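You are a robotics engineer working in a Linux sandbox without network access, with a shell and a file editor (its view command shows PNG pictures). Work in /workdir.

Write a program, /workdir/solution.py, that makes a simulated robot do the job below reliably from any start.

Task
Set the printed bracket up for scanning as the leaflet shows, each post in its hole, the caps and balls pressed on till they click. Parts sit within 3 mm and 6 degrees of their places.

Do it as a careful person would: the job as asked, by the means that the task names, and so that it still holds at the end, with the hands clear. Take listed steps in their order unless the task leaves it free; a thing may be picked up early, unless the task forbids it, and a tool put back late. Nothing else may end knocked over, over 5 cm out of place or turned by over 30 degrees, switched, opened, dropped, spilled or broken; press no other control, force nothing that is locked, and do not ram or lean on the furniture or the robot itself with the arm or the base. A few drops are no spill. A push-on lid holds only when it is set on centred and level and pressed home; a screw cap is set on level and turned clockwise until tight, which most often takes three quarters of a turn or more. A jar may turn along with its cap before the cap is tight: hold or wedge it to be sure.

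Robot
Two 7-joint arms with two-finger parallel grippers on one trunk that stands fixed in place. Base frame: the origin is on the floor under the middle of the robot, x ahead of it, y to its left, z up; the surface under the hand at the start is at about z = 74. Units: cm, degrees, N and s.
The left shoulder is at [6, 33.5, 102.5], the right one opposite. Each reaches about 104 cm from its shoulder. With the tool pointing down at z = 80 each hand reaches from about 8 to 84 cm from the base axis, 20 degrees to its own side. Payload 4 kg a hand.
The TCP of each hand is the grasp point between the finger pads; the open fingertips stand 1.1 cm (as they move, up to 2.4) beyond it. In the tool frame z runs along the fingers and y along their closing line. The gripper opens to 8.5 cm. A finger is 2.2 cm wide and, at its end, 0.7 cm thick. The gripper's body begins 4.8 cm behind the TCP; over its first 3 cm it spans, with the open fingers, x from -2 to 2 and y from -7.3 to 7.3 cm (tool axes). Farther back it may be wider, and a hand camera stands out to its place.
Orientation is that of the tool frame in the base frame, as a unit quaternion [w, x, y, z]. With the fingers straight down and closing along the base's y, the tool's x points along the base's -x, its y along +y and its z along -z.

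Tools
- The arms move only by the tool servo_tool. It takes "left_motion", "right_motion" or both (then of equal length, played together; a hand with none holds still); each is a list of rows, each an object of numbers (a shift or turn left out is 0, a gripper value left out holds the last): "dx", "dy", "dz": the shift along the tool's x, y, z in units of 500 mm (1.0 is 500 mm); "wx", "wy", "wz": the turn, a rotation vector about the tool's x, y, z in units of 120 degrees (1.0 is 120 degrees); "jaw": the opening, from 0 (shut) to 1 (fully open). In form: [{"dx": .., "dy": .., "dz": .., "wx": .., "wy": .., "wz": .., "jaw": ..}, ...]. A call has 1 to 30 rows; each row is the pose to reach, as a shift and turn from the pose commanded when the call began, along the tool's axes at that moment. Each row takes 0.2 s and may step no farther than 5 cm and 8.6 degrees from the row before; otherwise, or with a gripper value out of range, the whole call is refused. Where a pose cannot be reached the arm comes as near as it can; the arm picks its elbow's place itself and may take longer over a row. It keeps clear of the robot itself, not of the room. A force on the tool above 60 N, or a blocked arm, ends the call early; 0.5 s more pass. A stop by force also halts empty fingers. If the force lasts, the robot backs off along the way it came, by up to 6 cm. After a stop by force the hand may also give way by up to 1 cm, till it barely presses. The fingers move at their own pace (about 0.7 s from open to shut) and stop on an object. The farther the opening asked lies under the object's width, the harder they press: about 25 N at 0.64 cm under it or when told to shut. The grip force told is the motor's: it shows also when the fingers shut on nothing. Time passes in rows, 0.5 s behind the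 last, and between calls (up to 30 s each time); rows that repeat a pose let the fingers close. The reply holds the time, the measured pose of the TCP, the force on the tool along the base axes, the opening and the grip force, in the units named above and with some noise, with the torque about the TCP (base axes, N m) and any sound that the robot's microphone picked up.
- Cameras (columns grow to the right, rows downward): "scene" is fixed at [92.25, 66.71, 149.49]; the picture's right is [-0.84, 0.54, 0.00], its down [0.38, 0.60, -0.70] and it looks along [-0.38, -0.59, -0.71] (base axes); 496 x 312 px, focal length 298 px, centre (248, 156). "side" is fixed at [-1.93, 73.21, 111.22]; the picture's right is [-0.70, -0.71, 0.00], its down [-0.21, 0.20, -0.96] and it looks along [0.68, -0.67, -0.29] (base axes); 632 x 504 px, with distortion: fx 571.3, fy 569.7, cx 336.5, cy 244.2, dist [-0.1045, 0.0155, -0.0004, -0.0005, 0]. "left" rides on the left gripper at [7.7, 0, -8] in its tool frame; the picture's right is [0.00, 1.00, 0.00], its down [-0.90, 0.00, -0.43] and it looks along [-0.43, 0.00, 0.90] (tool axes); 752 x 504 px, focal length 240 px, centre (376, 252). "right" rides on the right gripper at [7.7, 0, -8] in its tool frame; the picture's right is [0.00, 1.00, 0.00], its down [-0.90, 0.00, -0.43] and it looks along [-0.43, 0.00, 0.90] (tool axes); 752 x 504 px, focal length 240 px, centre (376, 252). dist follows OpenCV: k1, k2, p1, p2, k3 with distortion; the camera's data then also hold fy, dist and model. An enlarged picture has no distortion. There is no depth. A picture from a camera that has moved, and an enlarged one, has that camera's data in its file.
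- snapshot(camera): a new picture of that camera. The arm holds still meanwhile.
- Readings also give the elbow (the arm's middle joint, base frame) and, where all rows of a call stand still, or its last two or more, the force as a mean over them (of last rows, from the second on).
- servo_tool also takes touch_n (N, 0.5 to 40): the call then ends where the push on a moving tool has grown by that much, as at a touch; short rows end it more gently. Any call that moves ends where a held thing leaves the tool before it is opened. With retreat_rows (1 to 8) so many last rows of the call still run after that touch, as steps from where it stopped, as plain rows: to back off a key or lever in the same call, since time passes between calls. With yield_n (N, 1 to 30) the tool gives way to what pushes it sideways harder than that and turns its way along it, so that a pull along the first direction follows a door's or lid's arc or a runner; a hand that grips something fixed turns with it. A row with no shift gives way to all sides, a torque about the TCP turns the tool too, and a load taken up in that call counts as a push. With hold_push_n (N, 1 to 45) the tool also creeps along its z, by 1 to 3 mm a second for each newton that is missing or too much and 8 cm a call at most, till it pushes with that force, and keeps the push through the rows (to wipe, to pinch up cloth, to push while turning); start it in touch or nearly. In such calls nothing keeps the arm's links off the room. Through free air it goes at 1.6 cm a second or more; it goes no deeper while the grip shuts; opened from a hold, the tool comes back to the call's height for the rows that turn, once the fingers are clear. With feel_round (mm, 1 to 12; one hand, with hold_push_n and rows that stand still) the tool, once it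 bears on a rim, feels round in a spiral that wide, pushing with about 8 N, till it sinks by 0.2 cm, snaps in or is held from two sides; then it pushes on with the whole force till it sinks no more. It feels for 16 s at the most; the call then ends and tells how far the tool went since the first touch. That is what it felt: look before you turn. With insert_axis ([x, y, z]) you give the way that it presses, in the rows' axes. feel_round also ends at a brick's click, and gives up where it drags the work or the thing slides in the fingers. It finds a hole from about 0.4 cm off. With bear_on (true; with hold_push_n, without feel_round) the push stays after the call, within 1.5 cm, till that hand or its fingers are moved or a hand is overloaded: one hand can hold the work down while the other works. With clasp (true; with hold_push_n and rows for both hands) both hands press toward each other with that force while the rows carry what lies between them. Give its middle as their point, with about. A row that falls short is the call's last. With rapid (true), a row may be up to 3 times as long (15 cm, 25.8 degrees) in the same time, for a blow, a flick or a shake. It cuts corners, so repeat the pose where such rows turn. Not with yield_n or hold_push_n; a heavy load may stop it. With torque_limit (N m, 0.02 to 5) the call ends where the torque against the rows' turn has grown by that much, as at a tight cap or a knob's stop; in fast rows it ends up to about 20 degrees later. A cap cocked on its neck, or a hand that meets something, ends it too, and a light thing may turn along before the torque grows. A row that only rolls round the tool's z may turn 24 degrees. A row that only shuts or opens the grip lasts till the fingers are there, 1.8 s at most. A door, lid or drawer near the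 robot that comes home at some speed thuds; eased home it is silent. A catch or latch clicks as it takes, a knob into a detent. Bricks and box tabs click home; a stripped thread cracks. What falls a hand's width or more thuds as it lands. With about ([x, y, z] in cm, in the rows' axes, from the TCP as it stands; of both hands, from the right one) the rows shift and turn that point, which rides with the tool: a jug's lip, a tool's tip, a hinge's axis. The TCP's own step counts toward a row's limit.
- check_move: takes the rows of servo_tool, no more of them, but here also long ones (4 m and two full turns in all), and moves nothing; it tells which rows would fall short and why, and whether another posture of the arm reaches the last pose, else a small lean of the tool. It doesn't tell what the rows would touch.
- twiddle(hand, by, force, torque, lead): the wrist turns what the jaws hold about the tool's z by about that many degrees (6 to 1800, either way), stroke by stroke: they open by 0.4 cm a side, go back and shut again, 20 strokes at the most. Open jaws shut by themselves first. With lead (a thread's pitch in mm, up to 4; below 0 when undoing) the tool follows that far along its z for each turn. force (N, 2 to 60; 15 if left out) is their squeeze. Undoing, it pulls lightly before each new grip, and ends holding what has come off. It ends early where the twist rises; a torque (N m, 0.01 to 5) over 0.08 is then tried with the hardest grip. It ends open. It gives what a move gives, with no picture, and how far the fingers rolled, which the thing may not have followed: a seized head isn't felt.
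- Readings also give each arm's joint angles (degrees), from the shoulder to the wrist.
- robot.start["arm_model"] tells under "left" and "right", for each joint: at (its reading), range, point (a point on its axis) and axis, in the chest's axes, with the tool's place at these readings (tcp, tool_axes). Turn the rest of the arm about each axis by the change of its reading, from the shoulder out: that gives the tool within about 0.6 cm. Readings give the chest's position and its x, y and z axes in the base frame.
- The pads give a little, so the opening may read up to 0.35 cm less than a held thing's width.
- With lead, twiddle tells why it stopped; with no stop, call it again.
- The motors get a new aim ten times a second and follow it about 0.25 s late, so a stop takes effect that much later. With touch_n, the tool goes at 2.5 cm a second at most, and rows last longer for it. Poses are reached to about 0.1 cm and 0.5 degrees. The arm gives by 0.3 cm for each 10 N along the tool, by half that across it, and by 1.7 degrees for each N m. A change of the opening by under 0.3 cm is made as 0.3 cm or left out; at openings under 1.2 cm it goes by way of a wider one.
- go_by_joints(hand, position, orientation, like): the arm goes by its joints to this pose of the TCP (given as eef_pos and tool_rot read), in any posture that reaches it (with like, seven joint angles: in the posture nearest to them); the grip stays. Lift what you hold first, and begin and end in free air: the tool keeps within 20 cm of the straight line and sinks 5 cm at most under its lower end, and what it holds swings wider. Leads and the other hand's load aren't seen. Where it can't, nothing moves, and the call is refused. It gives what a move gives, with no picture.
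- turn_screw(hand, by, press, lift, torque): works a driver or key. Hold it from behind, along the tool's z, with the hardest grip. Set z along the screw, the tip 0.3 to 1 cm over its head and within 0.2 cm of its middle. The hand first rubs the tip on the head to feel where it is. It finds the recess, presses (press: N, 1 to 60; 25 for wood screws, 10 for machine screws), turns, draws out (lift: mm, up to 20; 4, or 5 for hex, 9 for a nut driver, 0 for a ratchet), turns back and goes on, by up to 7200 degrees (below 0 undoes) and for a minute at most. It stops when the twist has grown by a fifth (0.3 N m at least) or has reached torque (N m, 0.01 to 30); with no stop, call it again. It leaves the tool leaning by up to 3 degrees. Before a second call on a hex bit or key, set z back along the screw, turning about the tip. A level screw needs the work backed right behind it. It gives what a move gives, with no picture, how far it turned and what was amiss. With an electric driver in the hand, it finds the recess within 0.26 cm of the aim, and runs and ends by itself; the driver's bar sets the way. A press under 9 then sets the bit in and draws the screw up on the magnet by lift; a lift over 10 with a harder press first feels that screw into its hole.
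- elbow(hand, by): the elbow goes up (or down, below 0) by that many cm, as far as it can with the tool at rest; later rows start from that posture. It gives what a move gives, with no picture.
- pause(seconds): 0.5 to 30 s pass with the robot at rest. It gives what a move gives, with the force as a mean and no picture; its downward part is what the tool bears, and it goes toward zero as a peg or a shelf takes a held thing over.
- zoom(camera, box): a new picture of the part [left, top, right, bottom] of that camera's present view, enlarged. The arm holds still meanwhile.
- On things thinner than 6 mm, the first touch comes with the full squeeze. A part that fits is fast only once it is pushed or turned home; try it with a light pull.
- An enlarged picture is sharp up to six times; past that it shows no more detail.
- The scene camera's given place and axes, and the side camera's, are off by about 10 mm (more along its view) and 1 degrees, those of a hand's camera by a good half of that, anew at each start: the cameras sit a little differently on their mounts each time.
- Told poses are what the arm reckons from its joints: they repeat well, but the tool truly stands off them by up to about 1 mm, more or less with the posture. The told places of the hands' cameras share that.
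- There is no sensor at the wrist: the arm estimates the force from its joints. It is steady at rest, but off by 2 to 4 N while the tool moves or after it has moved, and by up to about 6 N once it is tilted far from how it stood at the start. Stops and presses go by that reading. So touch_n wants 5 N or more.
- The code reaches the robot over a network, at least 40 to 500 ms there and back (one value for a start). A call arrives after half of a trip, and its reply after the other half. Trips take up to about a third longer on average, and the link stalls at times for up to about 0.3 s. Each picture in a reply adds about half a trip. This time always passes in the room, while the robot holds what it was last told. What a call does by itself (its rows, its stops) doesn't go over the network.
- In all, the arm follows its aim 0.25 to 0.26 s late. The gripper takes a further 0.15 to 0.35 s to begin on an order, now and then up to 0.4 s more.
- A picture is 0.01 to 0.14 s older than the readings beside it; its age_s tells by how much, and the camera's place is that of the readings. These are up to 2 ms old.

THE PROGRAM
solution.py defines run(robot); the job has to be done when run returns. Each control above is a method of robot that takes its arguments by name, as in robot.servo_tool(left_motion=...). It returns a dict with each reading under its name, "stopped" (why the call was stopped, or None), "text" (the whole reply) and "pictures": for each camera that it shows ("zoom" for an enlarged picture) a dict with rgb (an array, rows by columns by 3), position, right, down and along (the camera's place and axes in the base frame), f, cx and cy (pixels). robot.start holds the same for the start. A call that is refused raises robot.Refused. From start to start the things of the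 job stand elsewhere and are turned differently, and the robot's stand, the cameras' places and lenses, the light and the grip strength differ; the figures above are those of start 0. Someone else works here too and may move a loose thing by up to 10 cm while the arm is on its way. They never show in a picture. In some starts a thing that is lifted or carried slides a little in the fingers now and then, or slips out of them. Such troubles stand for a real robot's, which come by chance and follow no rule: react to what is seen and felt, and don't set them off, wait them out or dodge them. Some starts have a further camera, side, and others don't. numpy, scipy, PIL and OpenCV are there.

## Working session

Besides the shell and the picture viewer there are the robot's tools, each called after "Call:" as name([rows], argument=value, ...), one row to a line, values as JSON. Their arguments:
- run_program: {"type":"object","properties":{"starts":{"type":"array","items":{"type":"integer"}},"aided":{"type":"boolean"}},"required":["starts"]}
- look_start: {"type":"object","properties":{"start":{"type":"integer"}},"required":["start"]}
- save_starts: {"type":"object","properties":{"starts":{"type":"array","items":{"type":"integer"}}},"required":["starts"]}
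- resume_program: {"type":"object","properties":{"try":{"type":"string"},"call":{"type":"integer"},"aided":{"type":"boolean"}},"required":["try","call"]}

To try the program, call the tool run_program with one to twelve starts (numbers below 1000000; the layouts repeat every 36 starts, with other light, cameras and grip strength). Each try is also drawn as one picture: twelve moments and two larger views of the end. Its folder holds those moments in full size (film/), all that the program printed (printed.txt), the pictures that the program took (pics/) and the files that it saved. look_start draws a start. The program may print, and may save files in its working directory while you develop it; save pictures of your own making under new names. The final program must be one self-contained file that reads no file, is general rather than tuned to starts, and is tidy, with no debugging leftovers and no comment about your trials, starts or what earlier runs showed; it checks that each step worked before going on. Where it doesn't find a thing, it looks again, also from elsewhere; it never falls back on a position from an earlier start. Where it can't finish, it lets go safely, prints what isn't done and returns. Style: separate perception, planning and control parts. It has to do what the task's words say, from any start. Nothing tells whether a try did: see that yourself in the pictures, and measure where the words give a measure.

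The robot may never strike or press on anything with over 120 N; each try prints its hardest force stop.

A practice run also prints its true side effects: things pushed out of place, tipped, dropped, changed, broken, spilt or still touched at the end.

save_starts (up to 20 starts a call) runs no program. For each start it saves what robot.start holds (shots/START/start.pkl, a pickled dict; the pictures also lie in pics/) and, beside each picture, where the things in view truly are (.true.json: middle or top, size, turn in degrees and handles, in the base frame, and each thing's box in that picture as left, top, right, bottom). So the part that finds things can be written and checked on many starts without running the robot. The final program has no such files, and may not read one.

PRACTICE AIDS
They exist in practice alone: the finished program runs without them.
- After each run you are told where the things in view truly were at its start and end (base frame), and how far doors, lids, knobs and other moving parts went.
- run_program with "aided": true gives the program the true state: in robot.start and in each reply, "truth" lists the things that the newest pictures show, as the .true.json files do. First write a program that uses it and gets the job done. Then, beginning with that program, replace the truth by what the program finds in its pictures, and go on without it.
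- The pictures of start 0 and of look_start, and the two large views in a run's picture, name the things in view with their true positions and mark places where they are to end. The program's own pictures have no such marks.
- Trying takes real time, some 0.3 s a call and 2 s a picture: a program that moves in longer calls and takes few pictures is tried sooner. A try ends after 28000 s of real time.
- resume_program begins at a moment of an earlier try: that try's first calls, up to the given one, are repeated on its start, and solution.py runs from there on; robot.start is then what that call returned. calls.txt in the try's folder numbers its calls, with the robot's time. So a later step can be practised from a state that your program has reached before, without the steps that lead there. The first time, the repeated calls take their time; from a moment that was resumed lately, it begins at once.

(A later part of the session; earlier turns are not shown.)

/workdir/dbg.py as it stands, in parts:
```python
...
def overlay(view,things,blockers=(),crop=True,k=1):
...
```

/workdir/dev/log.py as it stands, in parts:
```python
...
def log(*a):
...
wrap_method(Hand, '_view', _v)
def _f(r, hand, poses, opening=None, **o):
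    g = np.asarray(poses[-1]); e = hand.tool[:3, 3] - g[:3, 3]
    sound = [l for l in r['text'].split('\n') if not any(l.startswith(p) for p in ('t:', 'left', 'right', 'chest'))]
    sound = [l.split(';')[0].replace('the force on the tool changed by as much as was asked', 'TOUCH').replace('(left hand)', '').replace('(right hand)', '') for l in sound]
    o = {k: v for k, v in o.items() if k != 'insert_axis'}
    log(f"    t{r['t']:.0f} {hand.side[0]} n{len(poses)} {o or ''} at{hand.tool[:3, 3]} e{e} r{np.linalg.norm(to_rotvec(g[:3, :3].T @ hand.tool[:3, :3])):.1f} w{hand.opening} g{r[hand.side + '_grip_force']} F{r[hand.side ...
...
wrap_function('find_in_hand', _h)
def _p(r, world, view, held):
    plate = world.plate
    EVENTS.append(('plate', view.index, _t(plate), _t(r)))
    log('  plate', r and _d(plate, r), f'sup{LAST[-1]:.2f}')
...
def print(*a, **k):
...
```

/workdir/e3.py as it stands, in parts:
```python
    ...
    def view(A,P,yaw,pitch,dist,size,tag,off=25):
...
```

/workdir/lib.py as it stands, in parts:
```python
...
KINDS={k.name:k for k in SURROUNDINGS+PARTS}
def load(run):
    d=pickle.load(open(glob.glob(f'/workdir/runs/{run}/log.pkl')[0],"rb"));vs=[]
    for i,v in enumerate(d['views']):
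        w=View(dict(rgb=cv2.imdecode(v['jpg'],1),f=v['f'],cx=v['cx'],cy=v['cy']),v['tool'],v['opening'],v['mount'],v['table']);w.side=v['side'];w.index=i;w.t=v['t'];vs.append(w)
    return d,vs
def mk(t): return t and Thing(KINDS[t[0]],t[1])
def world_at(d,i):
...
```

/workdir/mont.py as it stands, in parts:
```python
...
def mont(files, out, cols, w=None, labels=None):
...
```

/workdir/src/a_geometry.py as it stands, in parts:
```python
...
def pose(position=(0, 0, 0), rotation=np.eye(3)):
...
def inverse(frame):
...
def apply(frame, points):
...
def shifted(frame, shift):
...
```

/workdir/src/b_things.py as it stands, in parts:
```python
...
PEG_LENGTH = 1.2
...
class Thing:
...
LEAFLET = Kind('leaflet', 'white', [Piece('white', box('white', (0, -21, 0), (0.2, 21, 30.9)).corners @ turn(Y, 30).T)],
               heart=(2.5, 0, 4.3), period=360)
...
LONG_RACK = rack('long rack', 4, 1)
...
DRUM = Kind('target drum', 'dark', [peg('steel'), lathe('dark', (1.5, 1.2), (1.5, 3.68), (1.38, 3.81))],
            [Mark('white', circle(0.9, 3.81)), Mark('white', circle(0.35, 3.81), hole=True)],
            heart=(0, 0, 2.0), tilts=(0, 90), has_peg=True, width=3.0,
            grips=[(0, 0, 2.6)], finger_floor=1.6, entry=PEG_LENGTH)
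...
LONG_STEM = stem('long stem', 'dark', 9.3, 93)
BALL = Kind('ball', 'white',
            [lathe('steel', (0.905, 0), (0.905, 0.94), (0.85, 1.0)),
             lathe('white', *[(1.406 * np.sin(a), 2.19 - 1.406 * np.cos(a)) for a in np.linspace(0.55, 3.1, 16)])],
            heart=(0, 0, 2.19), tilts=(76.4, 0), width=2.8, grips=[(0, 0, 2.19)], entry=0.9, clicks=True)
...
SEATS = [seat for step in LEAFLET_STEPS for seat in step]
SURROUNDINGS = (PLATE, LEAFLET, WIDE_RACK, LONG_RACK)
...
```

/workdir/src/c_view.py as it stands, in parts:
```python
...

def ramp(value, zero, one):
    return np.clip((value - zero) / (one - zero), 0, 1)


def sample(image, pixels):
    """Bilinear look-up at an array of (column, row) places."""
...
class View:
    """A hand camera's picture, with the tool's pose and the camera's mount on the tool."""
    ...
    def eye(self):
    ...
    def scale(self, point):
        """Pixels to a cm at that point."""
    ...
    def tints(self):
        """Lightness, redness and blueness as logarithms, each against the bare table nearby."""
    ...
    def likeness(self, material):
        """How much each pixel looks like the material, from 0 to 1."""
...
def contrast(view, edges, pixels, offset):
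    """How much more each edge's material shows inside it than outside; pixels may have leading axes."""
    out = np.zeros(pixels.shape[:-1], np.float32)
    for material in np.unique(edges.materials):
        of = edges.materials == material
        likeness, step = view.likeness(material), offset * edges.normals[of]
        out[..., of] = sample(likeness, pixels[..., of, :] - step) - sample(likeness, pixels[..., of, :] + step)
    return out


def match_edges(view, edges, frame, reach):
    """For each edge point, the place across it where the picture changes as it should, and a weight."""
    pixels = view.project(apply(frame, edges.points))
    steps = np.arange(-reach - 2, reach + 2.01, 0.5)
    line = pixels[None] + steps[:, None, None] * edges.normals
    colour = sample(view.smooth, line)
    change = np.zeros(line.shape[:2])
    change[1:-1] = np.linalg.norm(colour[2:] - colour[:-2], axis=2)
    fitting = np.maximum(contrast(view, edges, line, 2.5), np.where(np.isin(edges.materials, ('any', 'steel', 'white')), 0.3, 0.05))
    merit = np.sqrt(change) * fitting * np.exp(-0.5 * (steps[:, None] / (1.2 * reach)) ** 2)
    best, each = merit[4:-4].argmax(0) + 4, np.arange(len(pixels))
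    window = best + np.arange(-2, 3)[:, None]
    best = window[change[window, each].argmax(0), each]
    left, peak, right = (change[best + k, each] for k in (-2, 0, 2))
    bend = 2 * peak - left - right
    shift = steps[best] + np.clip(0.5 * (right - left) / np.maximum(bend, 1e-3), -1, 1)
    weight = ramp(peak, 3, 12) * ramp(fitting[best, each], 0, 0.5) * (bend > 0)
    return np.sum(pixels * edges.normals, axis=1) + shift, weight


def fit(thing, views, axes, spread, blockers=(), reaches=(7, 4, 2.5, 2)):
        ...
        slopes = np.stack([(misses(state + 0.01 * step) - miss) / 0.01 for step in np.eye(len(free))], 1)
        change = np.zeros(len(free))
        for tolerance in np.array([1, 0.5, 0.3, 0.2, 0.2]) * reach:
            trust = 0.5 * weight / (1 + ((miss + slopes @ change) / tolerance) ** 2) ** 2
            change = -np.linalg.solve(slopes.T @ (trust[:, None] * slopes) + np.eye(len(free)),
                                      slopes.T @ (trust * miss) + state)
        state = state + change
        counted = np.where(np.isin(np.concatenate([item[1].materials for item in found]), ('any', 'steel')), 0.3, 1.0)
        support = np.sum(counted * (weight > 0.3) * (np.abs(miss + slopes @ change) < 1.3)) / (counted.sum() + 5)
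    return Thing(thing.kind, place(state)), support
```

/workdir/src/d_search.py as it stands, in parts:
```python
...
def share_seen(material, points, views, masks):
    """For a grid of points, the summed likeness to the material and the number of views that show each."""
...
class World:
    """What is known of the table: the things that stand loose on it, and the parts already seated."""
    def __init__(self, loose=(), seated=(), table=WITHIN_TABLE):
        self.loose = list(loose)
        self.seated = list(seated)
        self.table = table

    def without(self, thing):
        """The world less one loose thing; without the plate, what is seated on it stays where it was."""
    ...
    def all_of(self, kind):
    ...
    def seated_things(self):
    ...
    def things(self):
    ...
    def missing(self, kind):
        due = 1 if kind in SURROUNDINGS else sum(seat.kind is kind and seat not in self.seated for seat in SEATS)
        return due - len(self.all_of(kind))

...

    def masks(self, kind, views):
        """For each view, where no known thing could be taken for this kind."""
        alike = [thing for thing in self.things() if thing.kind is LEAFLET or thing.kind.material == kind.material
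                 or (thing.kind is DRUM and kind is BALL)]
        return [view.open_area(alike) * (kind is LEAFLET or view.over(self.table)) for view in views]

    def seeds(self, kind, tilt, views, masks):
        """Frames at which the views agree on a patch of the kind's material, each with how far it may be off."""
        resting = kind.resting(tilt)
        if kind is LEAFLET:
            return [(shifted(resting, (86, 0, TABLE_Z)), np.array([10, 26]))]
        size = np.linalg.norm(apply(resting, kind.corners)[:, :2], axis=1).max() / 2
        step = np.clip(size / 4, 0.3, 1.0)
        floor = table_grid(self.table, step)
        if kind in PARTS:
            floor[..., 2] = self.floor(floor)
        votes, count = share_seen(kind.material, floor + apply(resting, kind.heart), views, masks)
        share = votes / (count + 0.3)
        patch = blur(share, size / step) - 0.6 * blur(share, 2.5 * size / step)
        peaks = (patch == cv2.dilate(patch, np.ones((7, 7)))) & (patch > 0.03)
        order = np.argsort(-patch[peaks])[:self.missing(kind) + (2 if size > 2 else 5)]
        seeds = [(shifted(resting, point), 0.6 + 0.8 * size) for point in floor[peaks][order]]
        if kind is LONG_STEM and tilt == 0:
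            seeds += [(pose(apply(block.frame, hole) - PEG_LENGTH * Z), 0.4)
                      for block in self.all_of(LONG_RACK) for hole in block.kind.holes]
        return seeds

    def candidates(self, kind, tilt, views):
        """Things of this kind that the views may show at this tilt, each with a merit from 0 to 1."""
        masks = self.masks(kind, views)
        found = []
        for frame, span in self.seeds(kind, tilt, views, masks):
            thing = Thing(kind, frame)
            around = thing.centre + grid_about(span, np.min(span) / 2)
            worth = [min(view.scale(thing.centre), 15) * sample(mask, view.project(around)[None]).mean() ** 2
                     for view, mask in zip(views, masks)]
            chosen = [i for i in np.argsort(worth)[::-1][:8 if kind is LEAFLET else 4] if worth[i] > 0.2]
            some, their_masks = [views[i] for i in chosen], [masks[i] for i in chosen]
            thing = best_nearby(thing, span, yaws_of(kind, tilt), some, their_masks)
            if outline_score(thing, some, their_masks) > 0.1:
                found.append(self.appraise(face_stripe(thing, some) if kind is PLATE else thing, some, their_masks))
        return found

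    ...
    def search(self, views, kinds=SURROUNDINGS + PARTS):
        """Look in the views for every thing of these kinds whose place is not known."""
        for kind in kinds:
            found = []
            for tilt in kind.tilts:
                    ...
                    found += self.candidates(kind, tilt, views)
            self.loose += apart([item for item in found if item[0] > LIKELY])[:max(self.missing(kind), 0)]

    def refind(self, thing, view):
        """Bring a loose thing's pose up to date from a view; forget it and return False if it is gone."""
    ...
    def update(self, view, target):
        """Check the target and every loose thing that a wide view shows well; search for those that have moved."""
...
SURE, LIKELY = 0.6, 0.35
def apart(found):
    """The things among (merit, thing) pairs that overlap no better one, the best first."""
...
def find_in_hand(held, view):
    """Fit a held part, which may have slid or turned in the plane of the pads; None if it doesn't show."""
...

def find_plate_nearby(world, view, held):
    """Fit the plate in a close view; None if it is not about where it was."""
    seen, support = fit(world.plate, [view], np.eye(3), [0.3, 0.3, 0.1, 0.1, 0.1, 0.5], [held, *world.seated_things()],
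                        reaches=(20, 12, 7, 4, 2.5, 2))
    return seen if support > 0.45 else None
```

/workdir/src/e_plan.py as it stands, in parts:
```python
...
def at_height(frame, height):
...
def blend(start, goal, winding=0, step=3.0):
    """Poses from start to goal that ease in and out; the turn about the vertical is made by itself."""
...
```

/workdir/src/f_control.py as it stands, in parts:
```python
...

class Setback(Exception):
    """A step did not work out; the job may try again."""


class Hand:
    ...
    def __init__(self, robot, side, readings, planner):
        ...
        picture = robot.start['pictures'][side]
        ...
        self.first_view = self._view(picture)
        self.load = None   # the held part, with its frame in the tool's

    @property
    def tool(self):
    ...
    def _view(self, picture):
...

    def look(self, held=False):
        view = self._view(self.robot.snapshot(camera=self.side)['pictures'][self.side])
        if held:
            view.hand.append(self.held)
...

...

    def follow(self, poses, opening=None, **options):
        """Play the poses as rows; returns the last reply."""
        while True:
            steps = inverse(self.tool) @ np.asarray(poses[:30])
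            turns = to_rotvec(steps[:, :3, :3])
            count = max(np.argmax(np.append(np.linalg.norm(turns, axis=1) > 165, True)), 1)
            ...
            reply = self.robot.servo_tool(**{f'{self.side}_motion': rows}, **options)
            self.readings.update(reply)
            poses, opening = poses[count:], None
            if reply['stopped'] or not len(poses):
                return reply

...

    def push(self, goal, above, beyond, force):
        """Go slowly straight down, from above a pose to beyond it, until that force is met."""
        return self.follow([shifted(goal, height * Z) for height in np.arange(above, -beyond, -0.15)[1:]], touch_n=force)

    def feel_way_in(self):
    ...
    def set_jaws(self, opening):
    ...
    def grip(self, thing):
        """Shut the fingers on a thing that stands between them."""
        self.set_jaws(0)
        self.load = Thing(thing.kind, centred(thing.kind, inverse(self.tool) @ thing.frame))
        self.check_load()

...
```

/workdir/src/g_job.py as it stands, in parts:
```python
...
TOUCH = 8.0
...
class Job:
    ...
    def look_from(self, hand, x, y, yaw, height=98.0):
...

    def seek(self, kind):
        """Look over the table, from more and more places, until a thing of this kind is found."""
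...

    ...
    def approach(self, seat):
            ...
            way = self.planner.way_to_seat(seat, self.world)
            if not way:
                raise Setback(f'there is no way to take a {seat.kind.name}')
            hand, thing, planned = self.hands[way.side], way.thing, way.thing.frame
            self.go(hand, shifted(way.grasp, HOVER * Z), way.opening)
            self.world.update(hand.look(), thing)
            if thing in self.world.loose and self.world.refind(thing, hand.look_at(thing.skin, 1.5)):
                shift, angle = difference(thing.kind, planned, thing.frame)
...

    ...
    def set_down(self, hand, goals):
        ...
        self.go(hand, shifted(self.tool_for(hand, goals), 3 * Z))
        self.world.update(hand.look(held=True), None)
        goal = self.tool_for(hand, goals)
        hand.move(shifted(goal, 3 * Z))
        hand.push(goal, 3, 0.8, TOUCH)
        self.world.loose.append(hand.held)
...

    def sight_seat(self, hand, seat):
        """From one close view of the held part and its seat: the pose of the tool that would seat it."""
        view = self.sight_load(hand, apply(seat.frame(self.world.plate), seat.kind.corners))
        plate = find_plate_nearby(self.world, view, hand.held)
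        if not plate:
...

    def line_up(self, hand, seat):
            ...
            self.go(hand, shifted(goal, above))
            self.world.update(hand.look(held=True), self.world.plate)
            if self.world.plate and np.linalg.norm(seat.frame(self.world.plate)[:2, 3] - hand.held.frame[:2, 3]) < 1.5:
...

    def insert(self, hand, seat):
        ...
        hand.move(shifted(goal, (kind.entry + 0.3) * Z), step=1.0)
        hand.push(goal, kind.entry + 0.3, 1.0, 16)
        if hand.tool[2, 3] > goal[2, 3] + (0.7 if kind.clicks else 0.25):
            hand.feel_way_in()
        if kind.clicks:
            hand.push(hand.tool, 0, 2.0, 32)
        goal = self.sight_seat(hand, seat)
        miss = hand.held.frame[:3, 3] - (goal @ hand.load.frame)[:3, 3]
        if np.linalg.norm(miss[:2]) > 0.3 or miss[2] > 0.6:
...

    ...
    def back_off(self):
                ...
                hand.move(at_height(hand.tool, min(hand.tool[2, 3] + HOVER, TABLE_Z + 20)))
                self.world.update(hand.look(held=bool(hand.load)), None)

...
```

View /workdir/v/a.png

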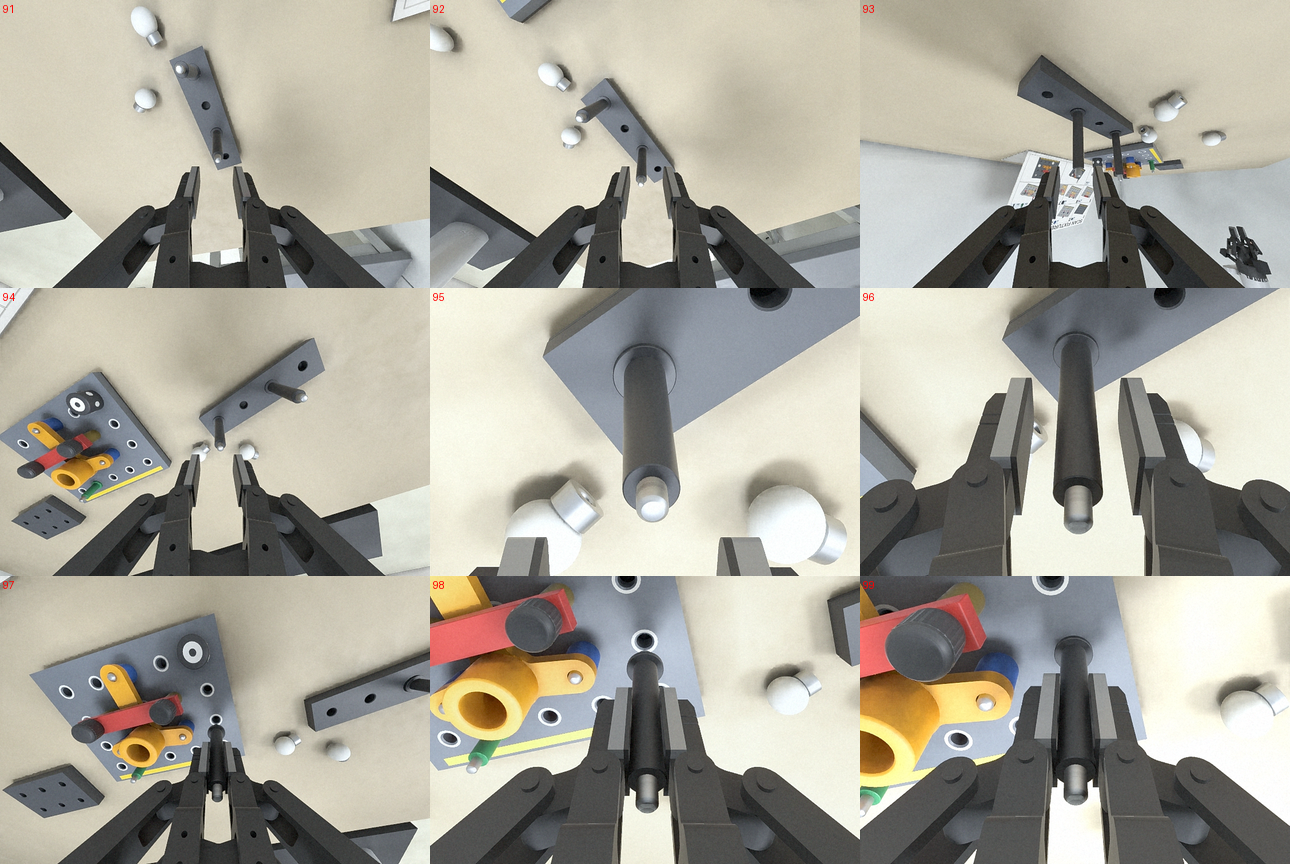

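```bash
cd /workdir; python - <<'EOF'
p='/workdir/src/c_view.py';s=open(p).read()
s=s.replace('''        likeness, step = view.likeness(material), offset * edges.normals[of]
        out[..., of] = sample(likeness, pixels[..., of, :] - step) - sample(likeness, pixels[..., of, :] + step)
''','''        inner, outer = (pixels[..., of, :] + side * offset * edges.normals[of] for side in (-1, 1))
        inside, outside = sample(view.likeness(material), inner), sample(view.likeness(material), outer)
        if material == 'dark':
            outside = outside * ramp(sample(view.tints[0], outer) - sample(view.tints[0], inner), 0.45, 0.1)
        out[..., of] = inside - outside
''')
open(p,'w').write(s)
p='/workdir/src/d_search.py';s=open(p).read()
s=s.replace('''    def masks(self, kind, views):
        """For each view, where no known thing could be taken for this kind."""
        alike = [thing for thing in self.things() if thing.kind is LEAFLET or thing.kind.material == kind.material
                 or (thing.kind is DRUM and kind is BALL)]
''','''    def masks(self, kind, views, racks=False):
        """For each view, where no known thing could be taken for this kind; racks count only if asked."""
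        alike = [thing for thing in self.things() if thing.kind is LEAFLET or (thing.kind is DRUM and kind is BALL)
                 or (thing.kind.material == kind.material and (racks or kind.holes or not thing.kind.holes))]
''')
s=s.replace("for frame, span in self.seeds(kind, tilt, views, masks):","for frame, span in self.seeds(kind, tilt, views, self.masks(kind, views, racks=True)):")
s=s.replace('''        due = 1 if kind in SURROUNDINGS else sum(seat.kind is kind and seat not in self.seated for seat in SEATS)
        return due - len(self.all_of(kind))''','''        due = 1 if kind in SURROUNDINGS else sum(seat.kind is kind and seat not in self.seated for seat in SEATS)
        return due - len(self.all_of(kind)) - (kind is self.carried)''')
s=s.replace('''        self.table = table
''','''        self.table = table
        self.carried = None   # the kind of the part that a hand holds
''')
open(p,'w').write(s)
EOF
cat > tref.py <<'EOF'
exec(open('lib.py').read())
import collections
names=[a for a in sys.argv[1:] if a in KINDS];runs=[a for a in sys.argv[1:] if a not in KINDS]
R=collections.defaultdict(list)
for r in runs:
    d,vs=load(r)
    for e in d['events']:
        if e[0]=='plate' or (names and e[2][0] not in names): continue
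        v=vs[e[1]];W=world_at(d,e[1]);t=mk(e[2])
        if e[0]=='refind':
            if d['views'][e[1]]['load'] and v.focal<300 and len(v.hand)==1: v.hand.append(Thing(KINDS[d['views'][e[1]]['load'][0]],v.tool@d['views'][e[1]]['load'][1]))
            same=[x for x in W.all_of(t.kind) if np.linalg.norm(x.centre-t.centre)<1]
            if same: t=same[0]
            else: W.loose.append(t)
            M=[];old=World.appraise
            def ap(self,*a):
                x=old(self,*a);M.append(x[0]);return x
            World.appraise=ap;c=t.centre;ok=W.refind(t,v);World.appraise=old
            R[t.kind.name+(' wide' if v.focal<300 else ' zoom')].append(f"{max(M):.2f}"[1:]+('' if e[3] else f'G({r[-2:]}:{e[1]})'))
        else:
            S=[];old=fit
            def fit(*a,**k):
                x=old(*a,**k);S.append(x[1]);return x
            find_in_hand(t,v);fit=old
            R[t.kind.name+' hand'].append(f"{max(S):.2f}"[1:]+('' if e[3] else f'G({r[-2:]}:{e[1]})'))
        v._maps.clear();[v.__dict__.pop(k,None) for k in ('smooth','tints')]
for k in sorted(R): print(k,*R[k])
EOF
python - <<'EOF'
p='/workdir/lib.py';s=open(p).read()
s=s.replace("w=View(dict(rgb=cv2.imdecode(v['jpg'],1),","w=LazyView(dict(rgb=np.zeros((504,752,3),'f4')[:,:,:],jpg=v['jpg'],")
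s=s.replace("def load(run):","""class LazyView(View):
    def __init__(s,p,*a):
        View.__init__(s,p,*a);del s.__dict__['rgb'];s.jpg=p['jpg']
    @property
    def rgb(s): return s.__dict__.get('rgb') if 'rgb' in s.__dict__ else cv2.imdecode(s.jpg,1).astype('f4')
    @rgb.setter
    def rgb(s,v): s.__dict__['rgb']=v
def load(run):""")
s=s.replace("w.side=v['side']","w.size=np.array(w.rgb.shape[1::-1]);w.side=v['side']")
open(p,'w').write(s)
EOF
python tref.py 010_start0 010_start1 010_start2; python tsurv.py 008_start8 010_start2 | grep -E "long stem|cap|start"
```

```text
ball wide .47
bracket hand .93 .89 .87 .87 .93 .92
bracket wide .94 .84 .92
bracket zoom .85 .90 .93 .94 .92 .93
cap hand .74 .80 .89 .87 .85 .64 .74 .54 .80 .68 .87 .58 .87 .48G(t1:93) .87 .43G(t1:97) .87 .58 .75 .60 .76 .63
cap wide .82 .75 .19G(t0:85) .80 .00G(t1:83) .75 .78 .79
cap zoom .82 .77 .62 .62 .62 .73 .66 .60 .61 .62 .63 .72
clamp post hand .80 .73 .71 .65 .77 .57 .89 .92 .67 .68 .61 .71 .69
clamp post wide .85 .86 .86 .88 .86 .82
clamp post zoom .85 .90 .86 .92 .82 .89 .90 .93 .82 .93 .87 .92
hole plate wide .60 .59 .57 .64 .62 .65 .58 .66 .66 .57 .70 .65 .64 .64 .62 .62 .62 .63 .62 .62 .65 .58 .61 .63 .60 .61 .67 .68 .67 .72 .67 .68 .69 .60 .59 .59 .58 .66 .58 .58 .64 .64 .60 .78
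long stem hand .59 .57
long stem wide .60G(t0:91) .21G(t0:91) .25G(t0:92) .09G(t0:93) .69 .42G(t0:101) .79 .71 .49G(t2:89) .39G(t2:89) .04G(t2:91) .30G(t2:91)
long stem zoom .57 .78
rest post hand .88 .78 .76 .78 .85 .76 .81 .70 .69 .62 .80 .62 .48 .72 .63 .72 .68 .64 .66
rest post wide .74 .77 .83 .71 .74 .69 .79 .75 .73 .70
rest post zoom .85 .80 .86 .78 .89 .61 .84 .72 .88 .74 .60 .44 .85 .87 .74 .83 .78 .75 .83 .77
short stem hand .76 .67 .67 .68 .72
short stem wide .74 .65
short stem zoom .81 .55 .76 .70
strap hand .91 .89 .91 .89 .91 .88
strap wide .94 .93 .94
strap zoom .91 .90 .91 .91 .92 .90
target drum hand .93 .85 .84 .81 .84 .80 .84 .81 .83 .82 .84 .82
target drum wide .83 .86 .51 .87 .38G(t2:82)
target drum zoom .85 .83 .83 .85 .83 .80
   long stem 0 [(0.73, 63, -36), (0.62, 63, -27), (0.43, 63, -36), (0.4, 64, -27)]
   cap 0 [(0.77, 79, 27), (0.76, 70, 33)]
008_start8 14 max err 0.73 [] []
   long stem 0 [(0.69, 56, -16), (0.62, 58, -7), (0.55, 58, -7), (0.53, 56, -16)]
   cap 0 [(0.72, 58, 20), (0.68, 69, 35)]
010_start2 10 max err 0.2 [] []
```

```bash
cd /workdir; cat >> lib.py <<'EOF'
def crops(items,out='v/a.png',cols=4,size=300):
    ims=[];cache={}
    for r,i,*name in items:
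        if r not in cache: cache[r]=load(r)
        d,vs=cache[r];v=vs[i]
        for e in d['events']:
            if e[1]==i and e[0]!='plate' and (not name or e[2][0]==name[0]):
                t=mk(e[3] or e[2]);k=max(1,int(60/v.scale(t.centre)))
                im=overlay(v,[t],k=k);im.thumbnail((size,size));s=size/max(im.size);ims.append((im.resize((int(im.width*s),int(im.height*s))),f'{r[-2:]}:{i}'))
    mont([a for a,b in ims],out,cols,labels=[b for a,b in ims])
EOF
grep -B3 -A6 "refind target drum.*GONE" runs/010_start2/log.txt | cut -c1-150
python - <<'EOF'
exec(open('/workdir/lib.py').read())
crops([('010_start0',91),('010_start0',101),('010_start2',89),('010_start2',82),('010_start1',93),('010_start1',74),('010_start1',70),('010_start0',95),('010_start0',99),('010_start1',25),('010_start1',26)])
EOF
```

```text
    t444 r n13  at[72.42 -4.27 85.62] e[-0.01  0.1   0.14] r0.4 w3.17 g0.0 F[-1.5, -1.2, 0.1]
  view 82 r f240
  refind short stem [72.55 -4.17 76.9 ] [ 0.05 -0.01 -0.  ] rot[0. 0. 0.] merit0.66/0.66
  refind target drum [48.02  6.96 77.48] GONE merit0.04/0.27
  view 83 r f1442
  refind short stem [72.6  -4.18 76.9 ] [-0.01 -0.01 -0.01] rot[0. 0. 0.] merit0.76/0.76
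    t446 r n2  at[72.55 -4.45 83.96] e[ 0.08 -0.06 -0.01] r0.2 w3.17 g0.1 F[0.3, 0.9, 0.9]
    t449 r n4 {'touch_n': 8.0} at[72.35 -4.33 78.45] e[-0.12  0.06 -0.02] r0.2 w3.17 g0.1 F[-0.9, -0.7, 0.0]
  view 84 r f1020
  refind short stem [72.59 -4.19 76.89] [-0.01  0.03 -0.01] rot[0. 0. 0.] merit0.70/0.70
```

View /workdir/v/a.png

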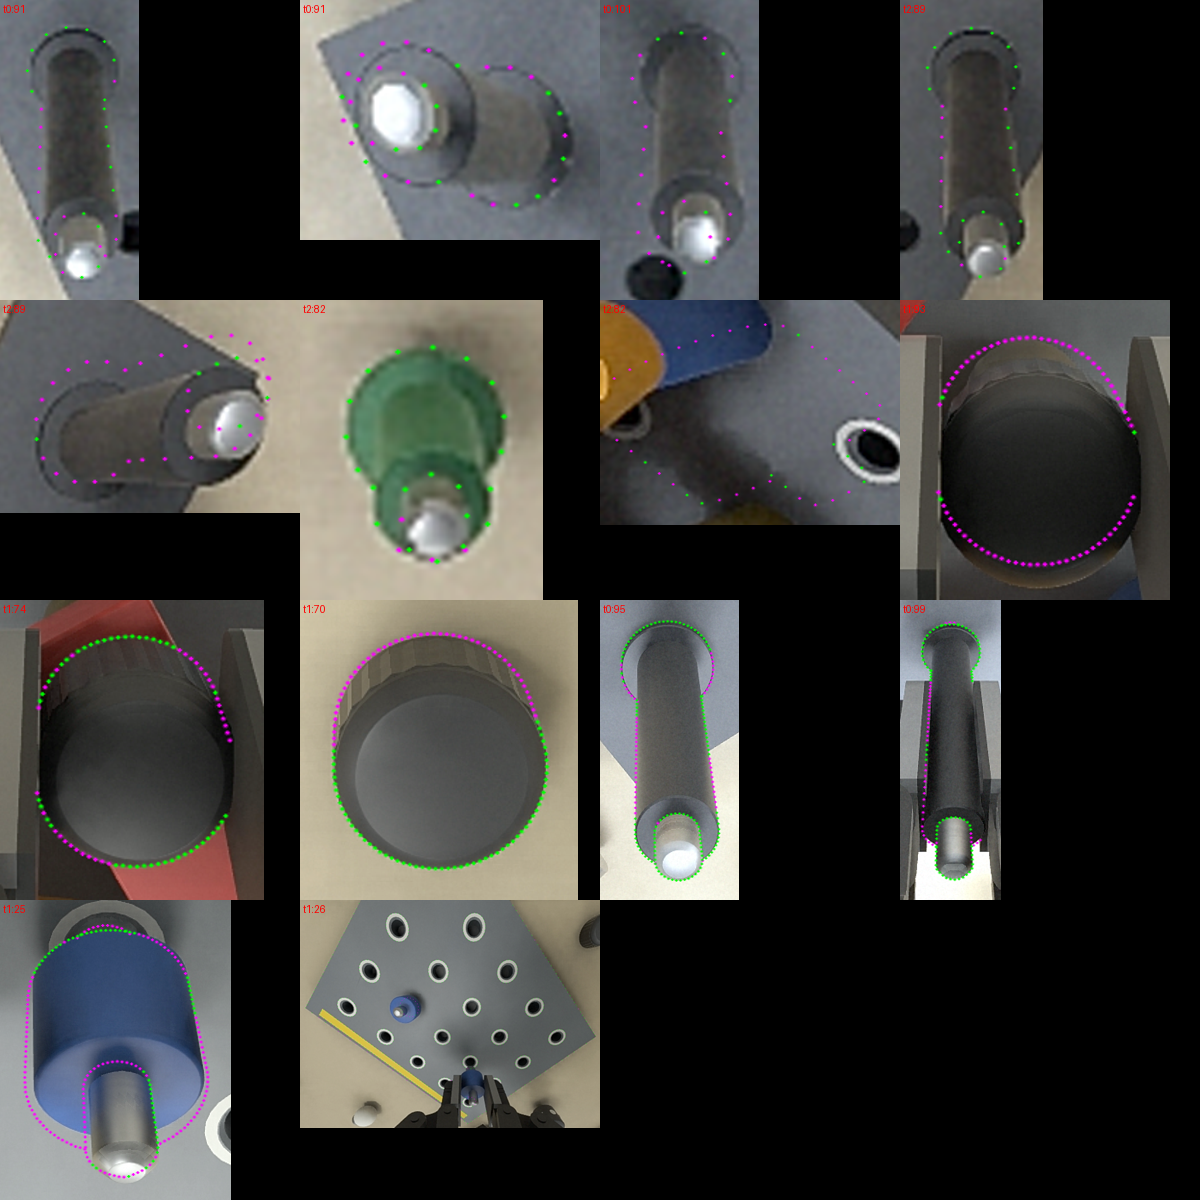

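```bash
cd /workdir; python - <<'EOF'
def sub(p,*pairs):
    p='/workdir/'+p;s=open(p).read()
    for a,b in zip(pairs[::2],pairs[1::2]):
        assert a in s,(p,a)
        s=s.replace(a,b)
    open(p,'w').write(s)
open('/workdir/ed.py','w').write('''def sub(p,*pairs):
    p='/workdir/'+p;s=open(p).read()
    for a,b in zip(pairs[::2],pairs[1::2]):
        assert a in s,(p,a)
        s=s.replace(a,b)
    open(p,'w').write(s)
''')
sub('src/c_view.py',
"np.where(np.isin(edges.materials, ('any', 'steel', 'white')), 0.3, 0.05))","np.where(np.isin(edges.materials, FAINT), 0.25, 0.05))",
"def ramp(value, zero, one):","FAINT = ('any', 'steel', 'white', 'dark')   # materials whose edges may show without their colour\n\n\ndef ramp(value, zero, one):",
"        support = np.sum(counted * (weight > 0.3) * (np.abs(miss + slopes @ change) < 1.3)) / (counted.sum() + 5)",
"        slack = max(1.3, 0.02 * views[0].scale(thing.centre))\n        support = np.sum(counted * (weight > 0.3) * (np.abs(miss + slopes @ change) < slack)) / (counted.sum() + 5)")
sub('src/d_search.py',
'''        if kind is LONG_STEM and tilt == 0:
            seeds += [(pose(apply(block.frame, hole) - PEG_LENGTH * Z), 0.4)
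                      for block in self.all_of(LONG_RACK) for hole in block.kind.holes]
        return seeds
''','''        return seeds

    def hole_seeds(self, kind, views, masks):
        """Frames of a pegged part in the holes over which the views show its material."""
        blocks = [block for block in self.loose if block.kind.holes]
        feet = np.array([apply(block.frame, hole) - PEG_LENGTH * Z for block in blocks for hole in block.kind.holes])
        if not len(feet):
            return []
        votes, count = share_seen(kind.material, feet[None] + kind.heart, views, masks)
        share = votes[0] / (count[0] + 0.3)
        return [(pose(feet[i]), 0.2) for i in np.argsort(-share)[:10] if share[i] > 0.3]
''',
'''        for frame, span in self.seeds(kind, tilt, views, self.masks(kind, views, racks=True)):
''','''        seeds = self.seeds(kind, tilt, views, self.masks(kind, views, racks=True))
        if kind.has_peg and tilt == 0:
            seeds += self.hole_seeds(kind, views, masks)
        for frame, span in seeds:
''',
"self.loose += apart([item for item in found if item[0] > LIKELY])[:max(self.missing(kind), 0)]","self.loose += apart([item for item in found if item[0] > LIKELY + 0.1])[:max(self.missing(kind), 0)]",
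'''

def find_plate_nearby(world, view, held):
    """Fit the plate in a close view; None if it is not about where it was."""
    seen, support = fit(world.plate, [view], np.eye(3), [0.3, 0.3, 0.1, 0.1, 0.1, 0.5], [held, *world.seated_things()],
                        reaches=(20, 12, 7, 4, 2.5, 2))
    return seen if support > 0.45 else None''','''

def find_plate_nearby(world, view, held=()):
    """Fit the plate in a close view; None if it is not about where it was."""
    seen, support = fit(world.plate, [view], np.eye(3), [0.3, 0.3, 0.1, 0.1, 0.1, 0.5], [*held, *world.seated_things()],
                        reaches=(20, 12, 7, 4, 2.5, 2))
    return seen if support > 0.45 else None''')
sub('src/f_control.py',
'''    def follow(self, poses, opening=None, **options):
        """Play the poses as rows; returns the last reply."""
        while True:
            steps = inverse(self.tool) @ np.asarray(poses[:30])
''','''    def follow(self, poses, opening=None, aim=None, **options):
        """Play the poses as rows; aim is the commanded pose if a load holds the tool off it. Returns the last reply."""
        while True:
            steps = inverse(self.tool if aim is None else aim) @ np.asarray(poses[:30])
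''',
'''            self.readings.update(reply)
            poses, opening = poses[count:], None
''','''            self.readings.update(reply)
            self.clicked |= any(sound in reply['text'].partition('heard:')[2] for sound in ('snap', 'click'))
            poses, opening, aim = poses[count:], None, None
''',
'''    def push(self, goal, above, beyond, force):
        """Go slowly straight down, from above a pose to beyond it, until that force is met."""
        return self.follow([shifted(goal, height * Z) for height in np.arange(above, -beyond, -0.15)[1:]], touch_n=force)
''','''    def push(self, goal, force):
        """Go slowly straight down through a pose until that force is met, and take the force off again."""
        heights = np.arange(self.tool[2, 3] - goal[2, 3], -0.5 - force * GIVE, -0.2)[1:31]
        rows = [shifted(goal, height * Z) for height in heights]
        if not self.follow(rows, touch_n=force)['stopped']:
            self.follow([*blend(rows[-1], at_height(goal, self.tool[2, 3]), step=1.0)], aim=rows[-1])
''',
'''        self.load = None   # the held part, with its frame in the tool's
''','''        self.load = None       # the held part, with its frame in the tool's
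        self.clicked = False   # whether a click was heard since the fingers last shut
''',
'''        self.set_jaws(0)
        self.load =''','''        self.set_jaws(0)
        self.clicked = False
        self.load =''',
"class Setback(Exception):","GIVE = 0.08   # how far the arm gives for each newton\n\n\nclass Setback(Exception):")
sub('src/g_job.py',
"hand.push(goal, 3, 0.8, TOUCH)","hand.push(goal, TOUCH)",
'''        hand.push(goal, kind.entry + 0.3, 1.0, 16)
        if hand.tool[2, 3] > goal[2, 3] + (0.7 if kind.clicks else 0.25):
            hand.feel_way_in()
        if kind.clicks:
            hand.push(hand.tool, 0, 2.0, 32)
        goal = self.sight_seat(hand, seat)
''','''        hand.push(goal, 14)
        if hand.tool[2, 3] > goal[2, 3] + (0.6 if kind.clicks else 0.3):
            hand.feel_way_in()
        for force in (36, 46) if kind.clicks else ():
            if not hand.clicked:
                hand.push(goal, force)
        if hand.clicked:
            return
        goal = self.sight_seat(hand, seat)
''',
"plate = find_plate_nearby(self.world, view, hand.held)","plate = find_plate_nearby(self.world, view, [hand.held])",
'''            self.world.update(hand.look(), thing)
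''','''            self.check_surroundings(hand, thing)
''',
"        self.world.update(hand.look(held=True), None)\n","        self.check_surroundings(hand)\n",
"self.world.update(hand.look(held=True), self.world.plate)","self.check_surroundings(hand, self.world.plate)",
"self.world.update(hand.look(held=bool(hand.load)), None)","self.check_surroundings(hand)",
'''    def seek(self, kind):''','''    def check_surroundings(self, hand, target=None):
        """Bring what is known up to date from a wide view of this hand."""
        self.world.carried = hand.load and hand.load.kind
        self.world.update(hand.look(), target)

    def seek(self, kind):''',
'''            if not way:
                raise Setback''','''            if not way:
                for thing in self.world.all_of(seat.kind):
                    x, y, _ = thing.centre
                    self.world.refind(thing, self.look_from(self.hands['left' if y > 0 else 'right'], x, y, 180 * (x > 60)))
                raise Setback''')
sub('src/f_control.py','''    def look(self, held=False):
        view = self._view(self.robot.snapshot(camera=self.side)['pictures'][self.side])
        if held:''','''    def look(self):
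        view = self._view(self.robot.snapshot(camera=self.side)['pictures'][self.side])
        if self.load:''')
sub('dev/log.py',"def _p(r, world, view, held):","def _p(r, world, view, held=()):","def _f(r, hand, poses, opening=None, **o):","def _f(r, hand, poses, opening=None, aim=None, **o):")
EOF
python tref.py 010_start0 010_start1 010_start2 cap "long stem" "target drum"; python tsurv.py 008_start8 010_start2 010_start1| grep -E "long stem|cap|start|drum|rack"; ./mk.sh dev/log.py dev/full.py
(for i in $(seq 1 40); do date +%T; top -bn1 | head -12 | tail -6; sleep 30; done > /tmp/top.txt 2>&1 &)
```

```text
cap hand .86 .80 .92 .88 .88 .75 .73 .68 .88 .75 .88 .71 .87 .68G(t1:93) .87 .63G(t1:97) .87 .69 .79 .59 .79 .63
cap wide .82 .75 .18G(t0:85) .80 .00G(t1:83) .75 .78 .79
cap zoom .87 .80 .74 .70 .68 .77 .71 .64 .65 .68 .71 .77
long stem hand .79 .59
long stem wide .63G(t0:91) .28G(t0:91) .34G(t0:92) .09G(t0:93) .71 .48G(t0:101) .82 .72 .51G(t2:89) .47G(t2:89) .05G(t2:91) .33G(t2:91)
long stem zoom .71 .80
target drum hand .95 .86 .88 .85 .90 .86 .90 .87 .89 .86 .93 .90
target drum wide .83 .87 .54 .88 .40G(t2:82)
target drum zoom .89 .88 .87 .88 .88 .84
   wide rack 0 [(0.9, 59, 18), (0.36, 66, -32)]
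   long rack 0 [(0.88, 63, -34), (0.27, 72, -5)]
   bracket 0 [(0.91, 75, 16)]
   long stem 0 [(0.75, 63, -36), (0.62, 64, -27), (0.45, 63, -36), (0.42, 64, -27), (0.26, 63, -31)]
   target drum 0 [(0.76, 52, -22)]
   cap 0 [(0.77, 79, 27), (0.76, 70, 33), (0.28, 40, 7), (0.26, 42, 18)]
008_start8 11 max err 0.72 [] []
   wide rack 0 [(0.84, 54, 35), (0.45, 60, -12)]
   long rack 0 [(0.83, 57, -14)]
   bracket 0 [(0.9, 84, 53)]
   long stem 0 [(0.72, 56, -16), (0.64, 58, -7), (0.55, 58, -7), (0.52, 56, -16)]
   target drum 0 [(0.71, 57, 13)]
   cap 0 [(0.72, 58, 20), (0.71, 69, 35)]
010_start2 11 max err 0.2 [] []
   wide rack 0 [(0.9, 59, 20), (0.38, 54, -30), (0.36, 71, -9)]
   long rack 0 [(0.86, 56, -32)]
   bracket 0 [(0.91, 71, 25)]
   long stem 0 [(0.82, 56, -35), (0.66, 56, -25), (0.6, 56, -34), (0.43, 56, -25)]
   target drum 0 [(0.82, 67, -25)]
   cap 0 [(0.91, 80, -9), (0.82, 65, 8)]
010_start1 11 max err 0.13 [] []
```

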